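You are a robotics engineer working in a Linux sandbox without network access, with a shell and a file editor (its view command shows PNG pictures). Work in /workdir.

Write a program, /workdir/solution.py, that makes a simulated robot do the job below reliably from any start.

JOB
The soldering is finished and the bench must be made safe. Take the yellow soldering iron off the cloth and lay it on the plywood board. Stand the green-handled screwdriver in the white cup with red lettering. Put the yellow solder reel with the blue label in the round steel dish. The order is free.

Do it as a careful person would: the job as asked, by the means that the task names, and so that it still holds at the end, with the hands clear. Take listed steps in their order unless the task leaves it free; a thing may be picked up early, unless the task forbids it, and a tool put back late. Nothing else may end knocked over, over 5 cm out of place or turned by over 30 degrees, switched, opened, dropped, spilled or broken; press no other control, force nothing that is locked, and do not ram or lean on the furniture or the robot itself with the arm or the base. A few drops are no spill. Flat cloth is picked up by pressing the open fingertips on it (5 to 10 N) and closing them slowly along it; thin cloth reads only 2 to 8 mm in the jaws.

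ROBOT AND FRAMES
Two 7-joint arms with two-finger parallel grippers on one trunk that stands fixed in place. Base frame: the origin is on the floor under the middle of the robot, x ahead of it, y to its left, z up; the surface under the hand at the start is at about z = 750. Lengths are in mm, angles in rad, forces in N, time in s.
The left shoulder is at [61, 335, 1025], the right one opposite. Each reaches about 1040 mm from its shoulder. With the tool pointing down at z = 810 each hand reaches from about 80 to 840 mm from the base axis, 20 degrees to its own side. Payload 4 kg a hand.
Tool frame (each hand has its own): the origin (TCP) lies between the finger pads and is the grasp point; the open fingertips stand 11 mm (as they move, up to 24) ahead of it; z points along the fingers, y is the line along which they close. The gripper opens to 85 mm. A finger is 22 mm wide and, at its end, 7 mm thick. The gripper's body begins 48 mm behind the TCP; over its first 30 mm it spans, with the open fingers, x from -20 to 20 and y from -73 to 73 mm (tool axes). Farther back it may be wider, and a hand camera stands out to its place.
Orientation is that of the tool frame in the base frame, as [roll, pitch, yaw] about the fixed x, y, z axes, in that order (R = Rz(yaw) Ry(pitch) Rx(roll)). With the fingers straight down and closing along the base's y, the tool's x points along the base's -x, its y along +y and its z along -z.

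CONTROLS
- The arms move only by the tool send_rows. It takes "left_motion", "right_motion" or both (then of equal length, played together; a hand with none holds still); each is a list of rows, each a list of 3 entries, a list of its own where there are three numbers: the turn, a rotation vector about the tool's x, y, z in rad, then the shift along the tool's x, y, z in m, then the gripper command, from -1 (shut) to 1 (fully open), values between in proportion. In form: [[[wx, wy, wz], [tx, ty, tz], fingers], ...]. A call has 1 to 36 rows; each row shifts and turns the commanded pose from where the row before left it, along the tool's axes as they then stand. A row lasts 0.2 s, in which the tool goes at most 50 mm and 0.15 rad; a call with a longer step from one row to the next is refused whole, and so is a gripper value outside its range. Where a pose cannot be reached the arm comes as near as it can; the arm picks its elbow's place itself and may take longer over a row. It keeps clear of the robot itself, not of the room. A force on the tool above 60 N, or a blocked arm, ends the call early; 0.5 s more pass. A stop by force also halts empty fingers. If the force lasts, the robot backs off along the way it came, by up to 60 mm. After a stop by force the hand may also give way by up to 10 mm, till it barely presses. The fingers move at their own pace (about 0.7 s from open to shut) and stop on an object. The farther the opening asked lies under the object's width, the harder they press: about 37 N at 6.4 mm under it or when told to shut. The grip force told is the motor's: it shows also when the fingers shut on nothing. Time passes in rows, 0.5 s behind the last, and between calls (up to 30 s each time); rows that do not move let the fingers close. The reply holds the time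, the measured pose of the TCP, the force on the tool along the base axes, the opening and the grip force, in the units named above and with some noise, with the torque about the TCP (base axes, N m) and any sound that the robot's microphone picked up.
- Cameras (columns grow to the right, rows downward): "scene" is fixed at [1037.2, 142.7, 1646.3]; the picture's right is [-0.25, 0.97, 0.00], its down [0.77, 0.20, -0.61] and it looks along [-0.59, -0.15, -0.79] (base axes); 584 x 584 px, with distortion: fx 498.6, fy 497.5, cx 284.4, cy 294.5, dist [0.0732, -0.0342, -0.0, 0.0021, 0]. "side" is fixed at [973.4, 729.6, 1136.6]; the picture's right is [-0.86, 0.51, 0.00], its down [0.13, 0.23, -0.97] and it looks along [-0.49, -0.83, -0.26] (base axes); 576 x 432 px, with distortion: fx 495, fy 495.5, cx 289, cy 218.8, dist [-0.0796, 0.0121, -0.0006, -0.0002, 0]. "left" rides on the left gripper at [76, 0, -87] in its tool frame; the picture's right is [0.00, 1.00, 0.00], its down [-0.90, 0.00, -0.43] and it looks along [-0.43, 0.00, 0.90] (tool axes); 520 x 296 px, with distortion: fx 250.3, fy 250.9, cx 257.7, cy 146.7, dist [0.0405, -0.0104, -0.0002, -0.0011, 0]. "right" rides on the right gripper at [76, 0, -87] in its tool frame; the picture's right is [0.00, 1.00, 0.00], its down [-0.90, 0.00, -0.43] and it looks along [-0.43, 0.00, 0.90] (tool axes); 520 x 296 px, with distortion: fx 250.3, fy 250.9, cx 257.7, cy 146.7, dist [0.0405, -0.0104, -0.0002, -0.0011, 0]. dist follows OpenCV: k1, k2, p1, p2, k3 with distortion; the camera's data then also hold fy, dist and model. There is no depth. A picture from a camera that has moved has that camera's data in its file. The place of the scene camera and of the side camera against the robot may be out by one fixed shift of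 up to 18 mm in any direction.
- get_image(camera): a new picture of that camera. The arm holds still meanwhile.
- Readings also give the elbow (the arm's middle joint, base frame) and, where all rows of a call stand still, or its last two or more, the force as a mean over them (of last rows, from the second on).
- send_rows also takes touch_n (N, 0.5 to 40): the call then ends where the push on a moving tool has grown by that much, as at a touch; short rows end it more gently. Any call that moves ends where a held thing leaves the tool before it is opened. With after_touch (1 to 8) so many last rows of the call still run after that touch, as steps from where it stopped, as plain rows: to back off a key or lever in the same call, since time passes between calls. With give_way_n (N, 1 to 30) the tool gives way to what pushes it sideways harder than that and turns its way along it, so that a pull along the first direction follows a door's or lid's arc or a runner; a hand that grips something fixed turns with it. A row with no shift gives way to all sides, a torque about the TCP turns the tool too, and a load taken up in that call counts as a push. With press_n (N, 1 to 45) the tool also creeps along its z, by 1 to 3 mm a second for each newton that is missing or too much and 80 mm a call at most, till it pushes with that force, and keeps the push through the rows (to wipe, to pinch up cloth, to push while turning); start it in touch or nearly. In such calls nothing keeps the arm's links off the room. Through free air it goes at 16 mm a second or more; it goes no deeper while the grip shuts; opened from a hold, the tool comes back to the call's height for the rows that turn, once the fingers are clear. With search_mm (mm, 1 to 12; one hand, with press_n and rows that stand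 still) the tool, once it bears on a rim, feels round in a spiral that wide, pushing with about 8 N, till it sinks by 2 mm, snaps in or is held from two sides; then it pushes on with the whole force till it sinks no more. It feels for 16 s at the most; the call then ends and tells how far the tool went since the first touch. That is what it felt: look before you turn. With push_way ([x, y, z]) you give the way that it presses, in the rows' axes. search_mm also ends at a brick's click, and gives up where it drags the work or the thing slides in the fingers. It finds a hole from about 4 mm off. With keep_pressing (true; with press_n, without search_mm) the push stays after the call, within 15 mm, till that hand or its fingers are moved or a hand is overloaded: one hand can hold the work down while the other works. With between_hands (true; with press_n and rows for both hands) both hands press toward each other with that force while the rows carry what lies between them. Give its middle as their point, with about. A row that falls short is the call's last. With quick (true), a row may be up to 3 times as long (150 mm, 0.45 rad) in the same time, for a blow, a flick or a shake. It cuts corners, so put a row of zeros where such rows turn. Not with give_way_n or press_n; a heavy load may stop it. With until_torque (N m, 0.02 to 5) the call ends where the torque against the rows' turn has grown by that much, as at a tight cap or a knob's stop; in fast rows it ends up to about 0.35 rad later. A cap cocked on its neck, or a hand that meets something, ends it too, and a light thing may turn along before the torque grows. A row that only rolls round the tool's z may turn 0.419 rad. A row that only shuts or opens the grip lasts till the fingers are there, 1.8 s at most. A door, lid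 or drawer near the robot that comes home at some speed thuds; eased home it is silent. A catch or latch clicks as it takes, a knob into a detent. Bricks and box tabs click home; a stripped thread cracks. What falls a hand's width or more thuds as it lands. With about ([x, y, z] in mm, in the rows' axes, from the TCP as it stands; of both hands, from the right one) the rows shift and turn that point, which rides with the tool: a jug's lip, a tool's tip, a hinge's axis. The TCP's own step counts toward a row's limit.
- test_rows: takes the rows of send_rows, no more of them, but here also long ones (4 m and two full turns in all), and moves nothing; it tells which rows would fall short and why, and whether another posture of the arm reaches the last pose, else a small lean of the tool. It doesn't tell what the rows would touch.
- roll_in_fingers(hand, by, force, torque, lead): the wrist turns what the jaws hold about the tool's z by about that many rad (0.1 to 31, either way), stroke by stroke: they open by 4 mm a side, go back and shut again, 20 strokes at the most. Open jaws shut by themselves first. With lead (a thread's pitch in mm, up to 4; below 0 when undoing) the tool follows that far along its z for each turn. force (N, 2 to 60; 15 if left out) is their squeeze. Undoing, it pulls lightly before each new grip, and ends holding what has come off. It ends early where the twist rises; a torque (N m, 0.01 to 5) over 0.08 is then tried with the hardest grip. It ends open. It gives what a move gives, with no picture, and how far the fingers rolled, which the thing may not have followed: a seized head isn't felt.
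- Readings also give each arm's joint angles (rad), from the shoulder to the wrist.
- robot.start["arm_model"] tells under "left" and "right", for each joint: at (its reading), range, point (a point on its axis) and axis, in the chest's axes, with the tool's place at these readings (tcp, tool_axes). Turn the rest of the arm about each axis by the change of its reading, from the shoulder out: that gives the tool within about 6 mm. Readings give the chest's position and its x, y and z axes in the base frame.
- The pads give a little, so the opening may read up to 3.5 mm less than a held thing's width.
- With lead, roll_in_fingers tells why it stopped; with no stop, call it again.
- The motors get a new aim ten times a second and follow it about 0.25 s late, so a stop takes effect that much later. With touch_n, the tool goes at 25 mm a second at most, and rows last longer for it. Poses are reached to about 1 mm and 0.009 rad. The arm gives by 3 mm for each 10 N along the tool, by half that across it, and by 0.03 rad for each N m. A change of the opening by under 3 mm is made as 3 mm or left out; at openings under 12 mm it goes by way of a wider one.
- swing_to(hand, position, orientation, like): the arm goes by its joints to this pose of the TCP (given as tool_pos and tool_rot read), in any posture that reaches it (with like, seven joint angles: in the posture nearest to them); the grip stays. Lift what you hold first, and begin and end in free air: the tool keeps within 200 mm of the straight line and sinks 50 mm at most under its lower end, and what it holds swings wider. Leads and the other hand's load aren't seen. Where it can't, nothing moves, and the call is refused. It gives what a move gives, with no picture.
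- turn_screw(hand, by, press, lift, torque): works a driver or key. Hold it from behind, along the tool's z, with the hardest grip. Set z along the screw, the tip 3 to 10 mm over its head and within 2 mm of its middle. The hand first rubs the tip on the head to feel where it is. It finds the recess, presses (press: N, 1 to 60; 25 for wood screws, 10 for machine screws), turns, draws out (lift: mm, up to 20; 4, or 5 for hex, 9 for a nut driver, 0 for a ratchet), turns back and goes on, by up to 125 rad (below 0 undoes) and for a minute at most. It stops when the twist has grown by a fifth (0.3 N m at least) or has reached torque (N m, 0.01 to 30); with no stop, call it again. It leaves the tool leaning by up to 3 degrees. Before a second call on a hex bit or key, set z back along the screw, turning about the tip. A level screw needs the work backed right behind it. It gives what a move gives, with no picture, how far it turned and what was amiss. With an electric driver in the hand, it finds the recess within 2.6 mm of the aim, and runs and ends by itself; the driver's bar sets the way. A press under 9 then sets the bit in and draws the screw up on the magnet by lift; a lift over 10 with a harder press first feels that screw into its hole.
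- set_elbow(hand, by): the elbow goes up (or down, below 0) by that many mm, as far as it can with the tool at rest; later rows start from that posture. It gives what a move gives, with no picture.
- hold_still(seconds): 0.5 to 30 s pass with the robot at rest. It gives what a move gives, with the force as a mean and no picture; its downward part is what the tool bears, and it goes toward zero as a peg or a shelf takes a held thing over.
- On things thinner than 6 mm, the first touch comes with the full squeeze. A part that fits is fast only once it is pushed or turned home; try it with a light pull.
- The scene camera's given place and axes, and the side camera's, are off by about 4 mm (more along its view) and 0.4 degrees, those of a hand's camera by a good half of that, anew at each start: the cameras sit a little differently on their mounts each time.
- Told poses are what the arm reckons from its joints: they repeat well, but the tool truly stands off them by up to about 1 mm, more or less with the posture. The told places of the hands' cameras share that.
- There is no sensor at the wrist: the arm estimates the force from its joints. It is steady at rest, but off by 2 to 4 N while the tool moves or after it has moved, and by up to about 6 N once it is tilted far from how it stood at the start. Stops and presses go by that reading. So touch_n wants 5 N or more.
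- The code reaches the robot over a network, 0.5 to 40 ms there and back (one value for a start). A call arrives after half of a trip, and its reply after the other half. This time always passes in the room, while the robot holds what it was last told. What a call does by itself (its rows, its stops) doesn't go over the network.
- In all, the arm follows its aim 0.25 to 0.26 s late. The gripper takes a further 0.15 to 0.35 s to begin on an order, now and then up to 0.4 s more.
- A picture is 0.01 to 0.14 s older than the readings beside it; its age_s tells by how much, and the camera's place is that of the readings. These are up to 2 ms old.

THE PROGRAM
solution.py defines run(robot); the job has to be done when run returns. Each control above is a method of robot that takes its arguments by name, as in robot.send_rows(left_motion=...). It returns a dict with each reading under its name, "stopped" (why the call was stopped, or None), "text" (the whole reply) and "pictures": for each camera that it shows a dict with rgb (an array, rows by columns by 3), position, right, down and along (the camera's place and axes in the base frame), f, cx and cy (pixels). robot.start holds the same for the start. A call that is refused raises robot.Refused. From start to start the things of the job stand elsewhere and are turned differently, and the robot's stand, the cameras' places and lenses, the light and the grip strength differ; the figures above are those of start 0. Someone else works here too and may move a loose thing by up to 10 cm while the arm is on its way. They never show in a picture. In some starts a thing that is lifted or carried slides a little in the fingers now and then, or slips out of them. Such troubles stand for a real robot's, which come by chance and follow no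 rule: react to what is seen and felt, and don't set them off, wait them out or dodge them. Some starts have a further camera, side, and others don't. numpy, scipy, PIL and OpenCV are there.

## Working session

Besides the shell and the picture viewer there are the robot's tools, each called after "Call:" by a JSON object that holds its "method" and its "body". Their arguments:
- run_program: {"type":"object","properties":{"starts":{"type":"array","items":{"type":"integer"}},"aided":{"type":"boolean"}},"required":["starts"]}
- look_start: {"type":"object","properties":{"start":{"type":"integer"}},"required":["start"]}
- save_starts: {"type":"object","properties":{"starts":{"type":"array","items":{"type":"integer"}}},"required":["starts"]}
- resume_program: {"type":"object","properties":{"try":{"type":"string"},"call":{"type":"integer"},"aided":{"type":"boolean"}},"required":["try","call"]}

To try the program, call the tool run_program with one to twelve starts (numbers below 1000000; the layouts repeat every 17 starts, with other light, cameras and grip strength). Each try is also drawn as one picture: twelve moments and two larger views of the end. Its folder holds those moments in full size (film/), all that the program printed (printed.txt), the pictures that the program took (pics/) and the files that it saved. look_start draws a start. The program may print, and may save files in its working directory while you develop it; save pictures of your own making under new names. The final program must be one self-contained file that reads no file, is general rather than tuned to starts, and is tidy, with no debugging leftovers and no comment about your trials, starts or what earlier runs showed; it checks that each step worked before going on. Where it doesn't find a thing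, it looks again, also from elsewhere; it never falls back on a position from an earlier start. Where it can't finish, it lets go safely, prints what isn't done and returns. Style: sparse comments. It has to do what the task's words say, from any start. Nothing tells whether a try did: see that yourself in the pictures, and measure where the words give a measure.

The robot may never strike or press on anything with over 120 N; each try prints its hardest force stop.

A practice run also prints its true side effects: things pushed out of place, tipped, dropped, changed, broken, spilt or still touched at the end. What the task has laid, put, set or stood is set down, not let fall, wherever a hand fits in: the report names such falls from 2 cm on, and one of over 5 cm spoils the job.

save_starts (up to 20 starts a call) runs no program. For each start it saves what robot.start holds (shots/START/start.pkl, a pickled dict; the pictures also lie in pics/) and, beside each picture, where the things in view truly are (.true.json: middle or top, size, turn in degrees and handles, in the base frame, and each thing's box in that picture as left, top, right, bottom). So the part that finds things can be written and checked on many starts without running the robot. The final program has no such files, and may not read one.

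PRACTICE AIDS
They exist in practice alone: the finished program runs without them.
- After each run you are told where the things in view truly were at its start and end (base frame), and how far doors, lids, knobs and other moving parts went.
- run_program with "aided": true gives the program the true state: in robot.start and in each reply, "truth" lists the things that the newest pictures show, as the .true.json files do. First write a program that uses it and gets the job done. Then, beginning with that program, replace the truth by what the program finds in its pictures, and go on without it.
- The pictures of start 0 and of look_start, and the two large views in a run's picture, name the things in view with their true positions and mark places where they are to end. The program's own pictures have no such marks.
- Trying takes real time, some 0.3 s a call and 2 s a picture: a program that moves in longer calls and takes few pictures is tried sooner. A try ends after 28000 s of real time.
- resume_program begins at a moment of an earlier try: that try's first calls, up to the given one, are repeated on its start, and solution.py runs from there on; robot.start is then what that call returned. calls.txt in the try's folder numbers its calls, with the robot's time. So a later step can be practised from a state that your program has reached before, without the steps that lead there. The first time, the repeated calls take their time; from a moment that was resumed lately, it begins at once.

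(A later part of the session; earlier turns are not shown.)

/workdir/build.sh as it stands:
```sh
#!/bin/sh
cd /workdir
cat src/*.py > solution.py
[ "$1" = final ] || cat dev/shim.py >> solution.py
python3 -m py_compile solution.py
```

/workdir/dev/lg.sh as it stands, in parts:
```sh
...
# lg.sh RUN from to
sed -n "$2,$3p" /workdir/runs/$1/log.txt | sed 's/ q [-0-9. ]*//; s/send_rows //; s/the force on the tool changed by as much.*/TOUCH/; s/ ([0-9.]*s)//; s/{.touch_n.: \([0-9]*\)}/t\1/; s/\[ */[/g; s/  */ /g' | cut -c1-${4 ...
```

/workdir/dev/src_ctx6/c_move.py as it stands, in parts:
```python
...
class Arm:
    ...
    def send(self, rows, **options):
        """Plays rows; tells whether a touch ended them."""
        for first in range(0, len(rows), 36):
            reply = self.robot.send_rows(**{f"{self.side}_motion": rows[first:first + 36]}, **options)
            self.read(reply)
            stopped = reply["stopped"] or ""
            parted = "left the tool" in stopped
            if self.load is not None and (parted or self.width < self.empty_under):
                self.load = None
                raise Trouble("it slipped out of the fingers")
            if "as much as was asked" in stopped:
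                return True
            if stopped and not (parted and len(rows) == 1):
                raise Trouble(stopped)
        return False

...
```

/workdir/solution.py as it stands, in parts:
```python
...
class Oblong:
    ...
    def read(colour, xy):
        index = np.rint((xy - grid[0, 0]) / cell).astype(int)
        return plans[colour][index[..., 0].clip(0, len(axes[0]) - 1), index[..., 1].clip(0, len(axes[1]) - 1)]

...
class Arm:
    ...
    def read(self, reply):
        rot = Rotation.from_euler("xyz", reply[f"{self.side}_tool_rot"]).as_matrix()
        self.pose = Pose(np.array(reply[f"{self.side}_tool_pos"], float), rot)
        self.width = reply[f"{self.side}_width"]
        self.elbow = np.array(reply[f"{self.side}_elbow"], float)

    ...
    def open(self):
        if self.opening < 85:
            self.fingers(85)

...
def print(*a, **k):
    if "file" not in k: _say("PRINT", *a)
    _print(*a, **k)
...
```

Call:
{"method": "run_program", "body": {"starts": [74,77,78,79,80,81,82,83,84,85,86,87], "aided": true}}

```text
start 74: the program ran to its end; ended at 266 s after 131 calls; force stops 0; side effects: none; picture: runs/039_start74/film.png
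truly, at the start (base frame, mm): soldering iron middle [804.0, 115.0, 762.0], turned 90.0 degrees; plywood work board middle [644.0, 30.0, 761.0], turned 90.0 degrees; green screwdriver middle [372.0, 158.0, 756.0], turned 175.0 degrees; white tool cup middle [293.0, -241.0, 803.0], turned -104.0 degrees; solder reel middle [271.0, 94.0, 763.0], turned -86.0 degrees; steel parts dish middle [390.0, 34.0, 757.0], turned 70.0 degrees; red screwdriver middle [525.0, 225.0, 756.0], turned 160.0 degrees; black board brush middle [505.0, 65.0, 758.0], turned 87.0 degrees; steel tweezers middle [514.0, -110.0, 754.0], turned 93.0 degrees; tweezers leg middle [520.0, -120.0, 754.0], turned to -0.0 degrees (shut 0.0, open 5.0); red glue box middle [625.0, 410.0, 810.0], turned 95.0 degrees
truly, at the end (base frame, mm): soldering iron middle [644.0, 22.0, 778.0], turned 91.0 degrees; plywood work board middle [644.0, 30.0, 761.0], turned 90.0 degrees; green screwdriver middle [270.0, -225.0, 809.0], turned -17.0 degrees; white tool cup middle [293.0, -241.0, 803.0], turned -104.0 degrees; solder reel middle [378.0, 35.0, 768.0], turned -98.0 degrees; steel parts dish middle [393.0, 33.0, 757.0], turned 70.0 degrees; dark phone mid-frame middle [300.0, 450.0, 753.0], turned 90.0 degrees; flux tin middle [330.0, -350.0, 760.0], turned 90.0 degrees; white adaptor box middle [515.0, -600.0, 780.0], turned 86.0 degrees; red glue box middle [625.0, 410.0, 810.0], turned 95.0 degrees; pale phone mid-frame middle [540.0, -330.0, 753.0], turned 95.0 degrees
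truly, parts that move: tweezers leg turns from 0 (shut) to 5 (open) degrees: -0 at the start, -0 to -0 on the way, -0 at the end
stand_screwdriver: it slipped out of the fingers
All three things are in their places.

start 77: the program ran to its end; ended at 208 s after 102 calls; force stops 0; side effects: none; picture: runs/039_start77/film.png
truly, at the start (base frame, mm): soldering iron middle [804.0, 165.0, 762.0], turned 90.0 degrees; plywood work board middle [644.0, 80.0, 761.0], turned 90.0 degrees; green screwdriver middle [442.0, -166.0, 756.0], turned -117.0 degrees; white tool cup middle [276.0, -88.0, 803.0], turned 52.0 degrees; solder reel middle [396.0, 338.0, 763.0], turned 176.0 degrees; steel parts dish middle [333.0, 184.0, 757.0], turned -86.0 degrees; red screwdriver middle [525.0, 275.0, 756.0], turned 160.0 degrees; steel tweezers middle [514.0, -60.0, 754.0], turned 93.0 degrees; red glue box middle [625.0, 460.0, 810.0], turned 95.0 degrees; tweezers leg middle [520.0, -70.0, 754.0], turned to -0.0 degrees (shut 0.0, open 5.0); black board brush middle [505.0, 115.0, 758.0], turned 87.0 degrees; red tool kit box middle [640.0, 452.0, 771.0], turned 84.0 degrees; pale phone mid-frame middle [540.0, -280.0, 753.0], turned 95.0 degrees; flux tin middle [330.0, -300.0, 760.0], turned 90.0 degrees; dark phone mid-frame middle [300.0, 500.0, 753.0], turned 90.0 degrees; iron stand middle [733.0, -103.0, 792.0], turned 90.0 degrees
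truly, at the end (base frame, mm): soldering iron middle [643.0, 76.0, 778.0], turned 90.0 degrees; plywood work board middle [644.0, 80.0, 761.0], turned 90.0 degrees; green screwdriver middle [250.0, -101.0, 809.0], turned 40.0 degrees; white tool cup middle [276.0, -88.0, 803.0], turned 52.0 degrees; solder reel middle [344.0, 198.0, 768.0], turned 146.0 degrees; steel parts dish middle [336.0, 185.0, 757.0], turned -86.0 degrees; dark phone mid-frame middle [300.0, 500.0, 753.0], turned 90.0 degrees; white adaptor box middle [515.0, -550.0, 780.0], turned 86.0 degrees; flux tin middle [330.0, -300.0, 760.0], turned 90.0 degrees; red glue box middle [625.0, 460.0, 810.0], turned 95.0 degrees
truly, parts that move: tweezers leg turns from 0 (shut) to 5 (open) degrees: -0 at the start, -0 to -0 on the way, -0 at the end
put_reel: the reel has moved
All three things are in their places.

start 78: the program ran to its end; ended at 186 s after 91 calls; force stops 0; side effects: none; picture: runs/039_start78/film.png
truly, at the start (base frame, mm): soldering iron middle [854.0, 115.0, 762.0], turned 90.0 degrees; plywood work board middle [694.0, 30.0, 761.0], turned 90.0 degrees; green screwdriver middle [334.0, 20.0, 756.0], turned 117.0 degrees; white tool cup middle [427.0, -227.0, 803.0], turned -30.0 degrees; solder reel middle [343.0, 141.0, 763.0], turned -117.0 degrees; steel parts dish middle [398.0, -90.0, 757.0], turned 105.0 degrees; flux tin middle [380.0, -350.0, 760.0], turned 90.0 degrees; steel tweezers middle [564.0, -110.0, 754.0], turned 93.0 degrees; tweezers leg middle [570.0, -120.0, 754.0], turned to -0.0 degrees (shut 0.0, open 5.0); pale phone mid-frame middle [590.0, -330.0, 753.0], turned 95.0 degrees
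truly, at the end (base frame, mm): soldering iron middle [686.0, 21.0, 777.0], turned 95.0 degrees; plywood work board middle [694.0, 30.0, 761.0], turned 90.0 degrees; green screwdriver middle [416.0, -199.0, 809.0], turned -81.0 degrees; white tool cup middle [427.0, -227.0, 803.0], turned -30.0 degrees; solder reel middle [385.0, -83.0, 768.0], turned -116.0 degrees; steel parts dish middle [399.0, -90.0, 757.0], turned 105.0 degrees; dark phone mid-frame middle [350.0, 450.0, 753.0], turned 90.0 degrees; flux tin middle [380.0, -350.0, 760.0], turned 90.0 degrees; white adaptor box middle [565.0, -600.0, 780.0], turned 86.0 degrees
truly, parts that move: tweezers leg turns from 0 (shut) to 5 (open) degrees: -0 at the start, -0 to -0 on the way, -0 at the end
All three things are in their places.

start 79: the program ran to its end; ended at 228 s after 112 calls; force stops 0; side effects: none; picture: runs/039_start79/film.png
truly, at the start (base frame, mm): soldering iron middle [804.0, 115.0, 762.0], turned 90.0 degrees; plywood work board middle [644.0, 30.0, 761.0], turned 90.0 degrees; green screwdriver middle [373.0, 50.0, 756.0], turned -88.0 degrees; white tool cup middle [336.0, -185.0, 803.0], turned -101.0 degrees; solder reel middle [253.0, 119.0, 763.0], turned 20.0 degrees; steel parts dish middle [280.0, -65.0, 757.0], turned 48.0 degrees; black board brush middle [505.0, 65.0, 758.0], turned 87.0 degrees; red screwdriver middle [525.0, 225.0, 756.0], turned 160.0 degrees; steel tweezers middle [514.0, -110.0, 754.0], turned 93.0 degrees; tweezers leg middle [520.0, -120.0, 754.0], turned to -0.0 degrees (shut 0.0, open 5.0); flux tin middle [330.0, -350.0, 760.0], turned 90.0 degrees; pale phone mid-frame middle [540.0, -330.0, 753.0],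 turned 95.0 degrees
truly, at the end (base frame, mm): soldering iron middle [643.0, 20.0, 778.0], turned 91.0 degrees; plywood work board middle [644.0, 30.0, 761.0], turned 90.0 degrees; green screwdriver middle [320.0, -158.0, 809.0], turned -61.0 degrees; white tool cup middle [336.0, -185.0, 803.0], turned -101.0 degrees; solder reel middle [286.0, -77.0, 768.0], turned 35.0 degrees; steel parts dish middle [277.0, -65.0, 757.0], turned 48.0 degrees; dark phone mid-frame middle [300.0, 450.0, 753.0], turned 90.0 degrees; flux tin middle [330.0, -350.0, 760.0], turned 90.0 degrees; white adaptor box middle [515.0, -600.0, 780.0], turned 86.0 degrees; red glue box middle [625.0, 410.0, 810.0], turned 95.0 degrees; pale phone mid-frame middle [540.0, -330.0, 753.0], turned 95.0 degrees
truly, parts that move: tweezers leg turns from 0 (shut) to 5 (open) degrees: -0 at the start, -0 to -0 on the way, -0 at the end
All three things are in their places.

start 80: the program ran to its end; ended at 236 s after 119 calls; force stops 0; side effects: none; picture: runs/039_start80/film.png
truly, at the start (base frame, mm): soldering iron middle [804.0, 165.0, 762.0], turned 90.0 degrees; plywood work board middle [644.0, 80.0, 761.0], turned 90.0 degrees; green screwdriver middle [456.0, -135.0, 756.0], turned 70.0 degrees; white tool cup middle [310.0, -101.0, 803.0], turned -117.0 degrees; solder reel middle [249.0, 176.0, 763.0], turned 138.0 degrees; steel parts dish middle [429.0, 361.0, 757.0], turned 131.0 degrees; steel tweezers middle [514.0, -60.0, 754.0], turned 93.0 degrees; tweezers leg middle [520.0, -70.0, 754.0], turned to -0.0 degrees (shut 0.0, open 5.0); pale phone mid-frame middle [540.0, -280.0, 753.0], turned 95.0 degrees; flux tin middle [330.0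, -300.0, 760.0], turned 90.0 degrees; black board brush middle [505.0, 115.0, 758.0], turned 87.0 degrees; red screwdriver middle [525.0, 275.0, 756.0], turned 160.0 degrees
truly, at the end (base frame, mm): soldering iron middle [641.0, 76.0, 777.0], turned 91.0 degrees; plywood work board middle [644.0, 80.0, 761.0], turned 90.0 degrees; green screwdriver middle [287.0, -117.0, 809.0], turned 48.0 degrees; white tool cup middle [310.0, -101.0, 803.0], turned -117.0 degrees; solder reel middle [442.0, 369.0, 768.0], turned 134.0 degrees; steel parts dish middle [431.0, 359.0, 757.0], turned 131.0 degrees; dark phone mid-frame middle [300.0, 500.0, 753.0], turned 90.0 degrees; white adaptor box middle [515.0, -550.0, 780.0], turned 86.0 degrees; flux tin middle [330.0, -300.0, 760.0], turned 90.0 degrees; red glue box middle [625.0, 460.0, 810.0], turned 95.0 degrees
truly, parts that move: tweezers leg turns from 0 (shut) to 5 (open) degrees: -0 at the start, -0 to -0 on the way, -0 at the end
put_reel: the reel has moved
All three things are in their places.

start 81: the program ran to its end; ended at 224 s after 114 calls; force stops 0; side effects: none; picture: runs/039_start81/film.png
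truly, at the start (base frame, mm): soldering iron middle [804.0, 165.0, 762.0], turned 90.0 degrees; plywood work board middle [644.0, 80.0, 761.0], turned 90.0 degrees; green screwdriver middle [255.0, 131.0, 756.0], turned 124.0 degrees; white tool cup middle [259.0, -21.0, 803.0], turned -117.0 degrees; solder reel middle [448.0, 517.0, 763.0], turned 168.0 degrees; steel parts dish middle [291.0, 307.0, 757.0], turned -24.0 degrees; red glue box middle [625.0, 460.0, 810.0], turned 95.0 degrees; steel tweezers middle [514.0, -60.0, 754.0], turned 93.0 degrees; tweezers leg middle [520.0, -70.0, 754.0], turned to -0.0 degrees (shut 0.0, open 5.0); dark phone mid-frame middle [300.0, 500.0, 753.0], turned 90.0 degrees; black board brush middle [505.0, 115.0, 758.0], turned 87.0 degrees; red tool kit box middle [640.0, 452.0, 771.0], turned 84.0 degrees; flux tin middle [330.0, -300.0, 760.0], turned 90.0 degrees; white usb cable middle [674.0, 490.0, 754.0]; red screwdriver middle [525.0, 275.0, 756.0], turned 160.0 degrees
truly, at the end (base frame, mm): soldering iron middle [641.0, 72.0, 777.0], turned 92.0 degrees; plywood work board middle [644.0, 80.0, 761.0], turned 90.0 degrees; green screwdriver middle [232.0, -8.0, 809.0], turned -22.0 degrees; white tool cup middle [259.0, -21.0, 803.0], turned -117.0 degrees; solder reel middle [305.0, 317.0, 768.0], turned 123.0 degrees; steel parts dish middle [293.0, 309.0, 757.0], turned -24.0 degrees; dark phone mid-frame middle [300.0, 500.0, 753.0], turned 90.0 degrees; white adaptor box middle [515.0, -550.0, 780.0], turned 86.0 degrees; flux tin middle [330.0, -300.0, 760.0], turned 90.0 degrees; red glue box middle [625.0, 460.0, 810.0], turned 95.0 degrees
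truly, parts that move: tweezers leg turns from 0 (shut) to 5 (open) degrees: -0 at the start, -0 to -0 on the way, -0 at the end; counter drawer slides from 0 (shut) to 250 (open) mm: 0 at the start, 0 to 0 on the way, 0 at the end
All three things are in their places.

start 82: the program ran to its end; ended at 177 s after 89 calls; force stops 0; side effects: none; picture: runs/039_start82/film.png
truly, at the start (base frame, mm): soldering iron middle [804.0, 115.0, 762.0], turned 90.0 degrees; plywood work board middle [644.0, 30.0, 761.0], turned 90.0 degrees; green screwdriver middle [442.0, -189.0, 756.0], turned -83.0 degrees; white tool cup middle [263.0, -123.0, 803.0], turned 94.0 degrees; solder reel middle [279.0, 174.0, 763.0], turned 160.0 degrees; steel parts dish middle [413.0, 225.0, 757.0], turned -103.0 degrees; red screwdriver middle [525.0, 225.0, 756.0], turned 160.0 degrees; black board brush middle [505.0, 65.0, 758.0], turned 87.0 degrees; steel tweezers middle [514.0, -110.0, 754.0], turned 93.0 degrees
truly, at the end (base frame, mm): soldering iron middle [643.0, 27.0, 778.0], turned 91.0 degrees; plywood work board middle [644.0, 30.0, 761.0], turned 90.0 degrees; green screwdriver middle [240.0, -107.0, 809.0], turned -45.0 degrees; white tool cup middle [263.0, -123.0, 803.0], turned 94.0 degrees; solder reel middle [418.0, 238.0, 768.0], turned 160.0 degrees; steel parts dish middle [413.0, 224.0, 757.0], turned -103.0 degrees; dark phone mid-frame middle [300.0, 450.0, 753.0], turned 90.0 degrees; flux tin middle [330.0, -350.0, 760.0], turned 90.0 degrees; white adaptor box middle [515.0, -600.0, 780.0], turned 86.0 degrees; red glue box middle [625.0, 410.0, 810.0], turned 95.0 degrees; pale phone mid-frame middle [540.0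, -330.0, 753.0], turned 95.0 degrees
truly, parts that move: tweezers leg turns from 0 (shut) to 5 (open) degrees: -0 at the start, -0 to -0 on the way, -0 at the end
All three things are in their places.

start 83: the program ran to its end; ended at 253 s after 130 calls; force stops 0; side effects: none; picture: runs/039_start83/film.png
truly, at the start (base frame, mm): soldering iron middle [854.0, 65.0, 762.0], turned 90.0 degrees; plywood work board middle [694.0, -20.0, 761.0], turned 90.0 degrees; green screwdriver middle [455.0, -15.0, 756.0], turned -164.0 degrees; white tool cup middle [427.0, -279.0, 803.0], turned 139.0 degrees; solder reel middle [463.0, 101.0, 763.0], turned 14.0 degrees; steel parts dish middle [308.0, 208.0, 757.0], turned -111.0 degrees; red screwdriver middle [575.0, 175.0, 756.0], turned 160.0 degrees; dark phone mid-frame middle [350.0, 400.0, 753.0], turned 90.0 degrees
truly, at the end (base frame, mm): soldering iron middle [691.0, -29.0, 777.0], turned 93.0 degrees; plywood work board middle [694.0, -20.0, 761.0], turned 90.0 degrees; green screwdriver middle [414.0, -304.0, 809.0], turned 76.0 degrees; white tool cup middle [427.0, -278.0, 803.0], turned 139.0 degrees; solder reel middle [310.0, 195.0, 768.0], turned 14.0 degrees; steel parts dish middle [306.0, 210.0, 757.0], turned -111.0 degrees; flux tin middle [380.0, -400.0, 760.0], turned 90.0 degrees; dark phone mid-frame middle [350.0, 400.0, 753.0], turned 90.0 degrees; white adaptor box middle [565.0, -650.0, 780.0], turned 86.0 degrees
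truly, parts that move: tweezers leg turns from 0 (shut) to 5 (open) degrees: -0 at the start, -0 to -0 on the way, -0 at the end
lay_iron: it slipped out of the fingers
put_reel: the hand met something on its way
All three things are in their places.

start 84: the program ran to its end; ended at 221 s after 108 calls; force stops 0; side effects: none; picture: runs/039_start84/film.png
truly, at the start (base frame, mm): soldering iron middle [804.0, 115.0, 762.0], turned 90.0 degrees; plywood work board middle [644.0, 30.0, 761.0], turned 90.0 degrees; green screwdriver middle [266.0, 25.0, 756.0], turned -37.0 degrees; white tool cup middle [403.0, -89.0, 803.0], turned -35.0 degrees; solder reel middle [362.0, 309.0, 763.0], turned 133.0 degrees; steel parts dish middle [398.0, 182.0, 757.0], turned 5.0 degrees; steel tweezers middle [514.0, -110.0, 754.0], turned 93.0 degrees; tweezers leg middle [520.0, -120.0, 754.0], turned to -0.0 degrees (shut 0.0, open 5.0); red glue box middle [625.0, 410.0, 810.0], turned 95.0 degrees; red screwdriver middle [525.0, 225.0, 756.0], turned 160.0 degrees; dark phone mid-frame middle [300.0, 450.0, 753.0], turned 90.0 degrees; red tool kit box middle [640.0, 402.0, 771.0], turned 84.0 degrees; black board brush middle [505.0, 65.0, 758.0], turned 87.0 degrees; iron stand middle [733.0, -153.0, 792.0], turned 90.0 degrees; white usb cable middle [674.0, 440.0, 754.0]; pale phone mid-frame middle [540.0, -330.0, 753.0], turned 95.0 degrees
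truly, at the end (base frame, mm): soldering iron middle [640.0, 23.0, 777.0], turned 91.0 degrees; plywood work board middle [644.0, 30.0, 761.0], turned 90.0 degrees; green screwdriver middle [420.0, -114.0, 809.0], turned 142.0 degrees; white tool cup middle [403.0, -89.0, 803.0], turned -35.0 degrees; solder reel middle [411.0, 194.0, 767.0], turned 135.0 degrees; steel parts dish middle [400.0, 183.0, 757.0], turned 7.0 degrees; dark phone mid-frame middle [300.0, 450.0, 753.0], turned 90.0 degrees; flux tin middle [330.0, -350.0, 760.0], turned 90.0 degrees; white adaptor box middle [515.0, -600.0, 780.0], turned 86.0 degrees; red glue box middle [625.0, 410.0, 810.0], turned 95.0 degrees; pale phone mid-frame middle [540.0, -330.0, 753.0], turned 95.0 degrees
truly, parts that move: tweezers leg turns from 0 (shut) to 5 (open) degrees: -0 at the start, -0 to -0 on the way, -0 at the end
All three things are in their places.

start 85: the program ran to its end; ended at 210 s after 103 calls; force stops 0; side effects: none; picture: runs/039_start85/film.png
truly, at the start (base frame, mm): soldering iron middle [854.0, 65.0, 762.0], turned 90.0 degrees; plywood work board middle [694.0, -20.0, 761.0], turned 90.0 degrees; green screwdriver middle [472.0, -157.0, 756.0], turned 148.0 degrees; white tool cup middle [342.0, -108.0, 803.0], turned 13.0 degrees; solder reel middle [323.0, 194.0, 763.0], turned 86.0 degrees; steel parts dish middle [403.0, 108.0, 757.0], turned -59.0 degrees; steel tweezers middle [564.0, -160.0, 754.0], turned 93.0 degrees; tweezers leg middle [570.0, -170.0, 754.0], turned to -0.0 degrees (shut 0.0, open 5.0); flux tin middle [380.0, -400.0, 760.0], turned 90.0 degrees; red screwdriver middle [575.0, 175.0, 756.0], turned 160.0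 degrees; black board brush middle [555.0, 15.0, 758.0], turned 87.0 degrees; pale phone mid-frame middle [590.0, -380.0, 753.0], turned 95.0 degrees
truly, at the end (base frame, mm): soldering iron middle [685.0, -16.0, 777.0], turned 96.0 degrees; plywood work board middle [694.0, -20.0, 761.0], turned 90.0 degrees; green screwdriver middle [319.0, -89.0, 809.0], turned -37.0 degrees; white tool cup middle [342.0, -108.0, 803.0], turned 13.0 degrees; solder reel middle [420.0, 105.0, 768.0], turned 76.0 degrees; steel parts dish middle [405.0, 108.0, 757.0], turned -59.0 degrees; flux tin middle [380.0, -400.0, 760.0], turned 90.0 degrees; dark phone mid-frame middle [350.0, 400.0, 753.0], turned 90.0 degrees; white adaptor box middle [565.0, -650.0, 780.0], turned 86.0 degrees
truly, parts that move: tweezers leg turns from 0 (shut) to 5 (open) degrees: -0 at the start, -0 to -0 on the way, -0 at the end; near board screw turns from 0 (shut) to 360 (open) degrees: 0 at the start, 0 to 0 on the way, 0 at the end; far board screw turns from 0 (shut) to 360 (open) degrees: 0 at the start, 0 to 0 on the way, 0 at the end
lay_iron: the iron has moved
All three things are in their places.

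start 86: the program ran to its end; ended at 237 s after 118 calls; force stops 0; side effects: none; picture: runs/039_start86/film.png
truly, at the start (base frame, mm): soldering iron middle [804.0, 115.0, 762.0], turned 90.0 degrees; plywood work board middle [644.0, 30.0, 761.0], turned 90.0 degrees; green screwdriver middle [232.0, 4.0, 756.0], turned -103.0 degrees; white tool cup middle [344.0, -154.0, 803.0], turned -129.0 degrees; solder reel middle [447.0, 337.0, 763.0], turned 11.0 degrees; steel parts dish middle [392.0, 195.0, 757.0], turned 95.0 degrees; red screwdriver middle [525.0, 225.0, 756.0], turned 160.0 degrees; steel tweezers middle [514.0, -110.0, 754.0], turned 93.0 degrees; tweezers leg middle [520.0, -120.0, 754.0], turned to -0.0 degrees (shut 0.0, open 5.0); black board brush middle [505.0, 65.0, 758.0], turned 87.0 degrees; red glue box middle [625.0, 410.0, 810.0], turned 95.0 degrees
truly, at the end (base frame, mm): soldering iron middle [642.0, 26.0, 778.0], turned 92.0 degrees; plywood work board middle [644.0, 30.0, 761.0], turned 90.0 degrees; green screwdriver middle [359.0, -178.0, 809.0], turned 124.0 degrees; white tool cup middle [344.0, -154.0, 803.0], turned -129.0 degrees; solder reel middle [397.0, 180.0, 768.0], turned 11.0 degrees; steel parts dish middle [394.0, 195.0, 757.0], turned 95.0 degrees; dark phone mid-frame middle [300.0, 450.0, 753.0], turned 90.0 degrees; flux tin middle [330.0, -350.0, 760.0], turned 90.0 degrees; white adaptor box middle [515.0, -600.0, 780.0], turned 86.0 degrees; red glue box middle [625.0, 410.0, 810.0], turned 95.0 degrees; pale phone mid-frame middle [540.0, -330.0, 753.0], turned 95.0 degrees
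truly, parts that move: tweezers leg turns from 0 (shut) to 5 (open) degrees: -0 at the start, -0 to -0 on the way, -0 at the end
put_reel: the reel has moved
All three things are in their places.

start 87: the program ran to its end; ended at 348 s after 178 calls; force stops 0; side effects: none; picture: runs/039_start87/film.png
truly, at the start (base frame, mm): soldering iron middle [804.0, 165.0, 762.0], turned 90.0 degrees; plywood work board middle [644.0, 80.0, 761.0], turned 90.0 degrees; green screwdriver middle [278.0, 48.0, 756.0], turned -45.0 degrees; white tool cup middle [425.0, -322.0, 803.0], turned -2.0 degrees; solder reel middle [422.0, 406.0, 763.0], turned -179.0 degrees; steel parts dish middle [405.0, 160.0, 757.0], turned -11.0 degrees; steel tweezers middle [514.0, -60.0, 754.0], turned 93.0 degrees; tweezers leg middle [520.0, -70.0, 754.0], turned to -0.0 degrees (shut 0.0, open 5.0); pale phone mid-frame middle [540.0, -280.0, 753.0], turned 95.0 degrees; black board brush middle [505.0, 115.0, 758.0], turned 87.0 degrees; flux tin middle [330.0, -300.0, 760.0], turned 90.0 degrees; iron stand middle [733.0, -103.0, 792.0], turned 90.0 degrees; red screwdriver middle [525.0, 275.0, 756.0], turned 160.0 degrees
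truly, at the end (base frame, mm): soldering iron middle [643.0, 76.0, 778.0], turned 90.0 degrees; plywood work board middle [644.0, 80.0, 761.0], turned 90.0 degrees; green screwdriver middle [429.0, -350.0, 809.0], turned 119.0 degrees; white tool cup middle [425.0, -322.0, 803.0], turned -2.0 degrees; solder reel middle [406.0, 174.0, 768.0], turned -179.0 degrees; steel parts dish middle [407.0, 159.0, 757.0], turned -11.0 degrees; dark phone mid-frame middle [300.0, 500.0, 753.0], turned 90.0 degrees; white adaptor box middle [515.0, -550.0, 780.0], turned 86.0 degrees; flux tin middle [330.0, -300.0, 760.0], turned 90.0 degrees; red glue box middle [625.0, 460.0, 810.0], turned 95.0 degrees
truly, parts that move: tweezers leg turns from 0 (shut) to 5 (open) degrees: -0 at the start, -0 to -0 on the way, -0 at the end; red main switch turns from -12 (shut) to 12 (open) degrees: 12 at the start, 12 to 12 on the way, 12 at the end
lay_iron: it slipped out of the fingers
lay_iron: it slipped out of the fingers
lay_iron: it slipped out of the fingers
All three things are in their places.
```

```bash
cd /workdir && grep -n "PRINT\|TRUE iron\|left the\|w 2[0-9]\.\|w 1[0-9]\.\|w 0\." runs/039_start87/log.txt | cut -c1-150 | sed 's/ q [-0-9. ]*/ /; s/send_rows //' | head -48; echo; grep -n -B9 -A4 "met something" runs/039_start83/log.txt | sed 's/ q [-0-9. ]*/ /; s/send_rows //' | cut -c1-170
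```

```text
4:  23.1 #3 TRUE iron[804, 165, 762]@90t1 board[644, 80, 761]@90t7 screwdriver[278, 48, 756]@-45t2 cup[425, -322, 803]@-2t0 reel[422, 406, 763]@-179t0
33:  59.8 #22 left 1  [819.4 128.6 776. ] F [-2.5  0.5  7.5] w 27.3 
34:  61.9 #23 left 8 {'press_n': 10} [820.4 128.2 776.3] F [-3.4  0.2  9.5] w 27.3 
35:  63.0 #24 left 1  [820.9 127.9 775.9] F [-0.8 -0.8  8. ] w 21.3 
36:  64.6 #25 left 5  [818.1 128.6 793.3] F [ 1.8 -0.2 -0.9] w 21.3 
37:  66.1 #26 left 5  [807.3 128.6 836.3] F [ 2.3 -0.2  0.2] w 0.0 stopped in row 5 (left hand): the h
38:  66.1 PRINT lay_iron: it slipped out of the fingers
40:  67.4 #27 left 1  [807.3 129.  836.1] F [ 1.7 -0.1 -0.1] w 10.0 
41:  69.5 #28 left 8  [782.9 128.7 933.5] F [ 0.7  1.3 -0.7] w 10.0 
47:  74.7 #31 TRUE iron[799, 158, 762]@94t1
64:  99.2 #45 left 1  [816.9 122.5 776.1] F [ 0.2 -0.1  5.8] w 27.3 
65: 101.4 #46 left 8 {'press_n': 10} [817.7 122.4 776.3] F [-1.6  0.1  9.2] w 27.5 
66: 102.5 #47 left 1  [817.5 122.  775.8] F [-3.6  0.  10.1] w 21.3 
67: 104.8 #48 left 5  [815.7 123.2 794.5] F [ 0.2 -0.1 -0.4] w 0.0 stopped in row 5 (left hand): the h
68: 104.8 PRINT lay_iron: it slipped out of the fingers
70: 106.0 #49 left 1  [815.7 123.2 794.4] F [ 0.4 -0.6 -1.4] w 10.0 
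71: 108.1 #50 left 8  [791.9 121.6 891.2] F [ 0.9 -0.6 -1.2] w 10.0 
77: 113.7 #53 TRUE iron[807, 159, 762]@93t1
94: 136.8 #67 left 1  [823.9 123.8 776.6] F [-3.2 -0.6  8.7] w 28.1 
95: 138.9 #68 left 8 {'press_n': 10} [823.9 123.8 776.6] F [-3.8 -0.5  9.5] w 28.4 
96: 140.0 #69 left 1  [824.3 123.3 776.1] F [-2.6 -0.8  7.4] w 21.3 
97: 141.6 #70 left 5  [821.7 124.1 793.2] F [ 0.9  0.1 -0.8] w 21.3 
98: 143.3 #71 left 5  [809.7 123.6 835.3] F [-0.1 -0.1 -0.5] w 0.0 stopped in row 5 (left hand): the h
99: 143.3 PRINT lay_iron: it slipped out of the fingers
101: 144.3 #72 left 1  [809.8 123.6 835.4] F [-0.1 -0.2 -0.5] w 10.0 
102: 146.4 #73 left 8  [781.4 121.6 931.9] F [ 1.5  0.6 -0.1] w 10.0 
108: 151.5 #76 TRUE iron[797, 155, 762]@96t1
125: 174.3 #90 left 1  [817.1 120.8 776.2] F [-0.2  0.   5.7] w 26.7 
126: 176.4 #91 left 8 {'press_n': 10} [817.4 120.8 776.3] F [-3.   1.   9.7] w 27.3 
127: 177.6 #92 left 1  [816.8 120.3 775.6] F [-5.   0.2  9.5] w 21.3 
128: 179.1 #93 left 5  [814.7 120.8 790.6] F [ 1.3 -0.8 -2.3] w 21.3 
129: 180.7 #94 left 5  [804.1 119.9 836.2] F [ 1.3  0.9 -0.5] w 21.3 
130: 183.2 #95 left 10  [657.3 118.5 834.5] F [ 0.8  0.1 -0.4] w 21.3 
131: 185.0 #96 left 6  [659.   40.7 835.2] F [0.8 0.5 1.7] w 21.3 
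132: 189.8 #97 left 32 {'touch_n': 6} [658.   40.2 793.3] F [0.5 0.8 1.3] w 21.3 stopped in row 22 (le
139: 198.0 #102 TRUE iron[643, 76, 778]@90t7
195: 261.4 #136 right 1  [260.5  63.5 885.5] F [-0.2  0.4  0. ] w 25.9 
197: 264.9 #138 right 14 {'touch_n': 8} [263.9  66.7 819.3] F [-0.8  1.3 -0.1] w 25.9 
199: 266.1 #140 right 3 {'touch_n': 8} [265.3  66.5 807.1] F [-1.7  0.1 -1.1] w 25.9 
200: 270.2 #141 right 21 {'touch_n': 6} [264.5  65.8 774. ] F [-0.9  1.   1.2] w 25.9 stopped in row 1
201: 271.4 #143 right 1  [264.7  66.  774.5] F [-0.1  1.3  2.4] w 14.0 
202: 272.9 #144 right 5  [261.1  73.6 809.7] F [ 0.3  1.  -1.4] w 14.0 
203: 278.5 #145 right 25  [261.   63.7 804.1] F [-3.3  0.2 -0.4] w 14.0 
204: 282.3 #146 right 20 {'touch_n': 6} [260.8  63.4 774.6] F [-0.3  1.9  1. ] w 14.0 stopped in row 
205: 283.5 #147 right 1  [260.8  63.4 774.6] F [-0.4  2.3  0.3] w 28.4 
206: 285.6 #148 right 8  [260.8  63.2 874.4] F [-0.4  0.9  1.3] w 28.4 
220: 312.9 #162 right 1  [281.8  58.3 776.7] F [-0.6  0.4  4.5] w 14.0 
221: 314.5 #163 right 5  [278.2  66.3 811. ] F [-0.9  2.5 -0.2] w 14.0 

95- 137.6 #64 left 1  [441.2 113.  965.3] F [ 2.2 -3.5 -0.4] w 84.7 
96- 140.6 #65 swing_to left 0  [ 329.4  480.4 1109.8] F [ 3.6 -2.   1.5] w 84.7 
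97- 144.9 #66 right 19  [458.2 113.6 891.9] F [ 1.6  0.  -0.5] w 85.2 
98- 146.0 #67 right 1  [458.3 113.4 891.8] F [ 1.6 -0.1 -0.6] w 76.3 
99- 146.0    see 68 reel [458.1 116.3]@0 s1.00 g-0.0 (0.1s)
100- 149.3 #69 right 13 {'touch_n': 8} [457.4 116.1 828.3] F [1.4 0.5 0.6] w 76.3 
101- 149.3    see 70 reel [458.4 115.8]@0 s1.00 g-0.2 (0.1s)
102- 150.5 #71 right 3 {'touch_n': 8} [459.1 115.6 814.4] F [ 1.9 -0.7 -1.2] w 76.3 
103- 152.7 #72 right 7 {'touch_n': 8} [458.5 116.4 790.2] F [ 2.4 -0.1  1.4] w 76.3 stopped in row 7 (right hand): the force on the tool changed by as much as was asked; 
104: 152.7 PRINT put_reel: the hand met something on its way
105- 152.7 == back_off
106- 154.8 #73 right 8  [457.6 116.3 890.2] F [0.8 0.4 0.2] w 76.3 
107- 154.8 == -> back_off 
108- 154.8 == -> put_reel 
```

```bash
cd /workdir && sed -n 108,116p runs/039_start83/log.txt | sed 's/ q [-0-9. ]*/ /; s/send_rows //' | cut -c1-150; ./build.sh final; awk 'length>120' solution.py; python3 - <<'EOF'
import ast,re
src=open('/workdir/solution.py').read(); t=ast.parse(src)
names=[n.name for n in ast.walk(t) if isinstance(n,(ast.FunctionDef,ast.ClassDef))]+[x.id for n in t.body if isinstance(n,ast.Assign) for tt in n.targets for x in ast.walk(tt) if isinstance(x,ast.Name)]
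print('unused:',[n for n in set(names) if len(re.findall(r'\b'+n+r'\b',src))<2])
print('maps unused:',[m for m in re.findall(r'^ {12}"([a-z ]+)": ',src,re.M) if src.count('"'+m+'"')<2])
EOF
grep -n "^\s*#" solution.py | grep -v -- "-----" | cut -c1-140; md5sum solution.py
```

```text
 154.8 == -> put_reel 
 154.8 == put_reel
 156.0 #74 right 1  [458.1 116.1 889.3] F [ 0.6  0.1 -0.3] w 85.2 
 157.6 #75 right 5  [437.3 128.1 944.2] F [ 0.9 -0.3 -0.4] w 85.2 
 157.6 #76 TRUE reel[440, 51, 763]@14t0
 157.6    see 76 reel [435.5  67.2]@0 s1.00 g0.0 (0.1s)
 159.9 #77 right 4  [435.4  66.9 893.4] F [ 0.7 -0.3 -0.7] w 85.2 
 161.0 #78 right 1  [435.4  67.  893.4] F [ 0.7 -0.1 -0.6] w 76.3 
 161.0    see 79 reel [435.5  66.2]@0 s1.00 g-0.0 (0.1s)
unused: ['__missing__', '__matmul__', 'run']
maps unused: []
101:        # The glossy colours also take in what a lamp's glare has washed out.
113:        # Wood is brown or covered by the iron, and wider than the brown lines of the cloth's pattern.
211:# A mark is a colour, the places where it shows on the thing, and the share of them that is enough.
309:            # The cup is also seen at a slant, where its size tells the distance better than its height does.
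333:# Obstacles are upright cylinders: x, y, radius, top.
828:    # Narrower fingers reach deeper when the hand leans, so it presses again before it shuts.
834:    # It comes over the board sideways, high enough for an end that droops, and only then moves along it.
916:        # Dish and reel are measured in one picture, so that the camera's own error drops out.
921:            # A reel that has slid down in the fingers looks smaller than it did at the grasp.
960:# Near the cap, with the fingers pointing toward the blade, so that they can follow it into the cup.
996:    # With the blade turned toward the camera, the hand would come down on the cup's rim.
999:    # The first few degrees lie within the error of the camera's mount.
7aa74497b7e1e4a0663de5ccab14bcfc  solution.py
```

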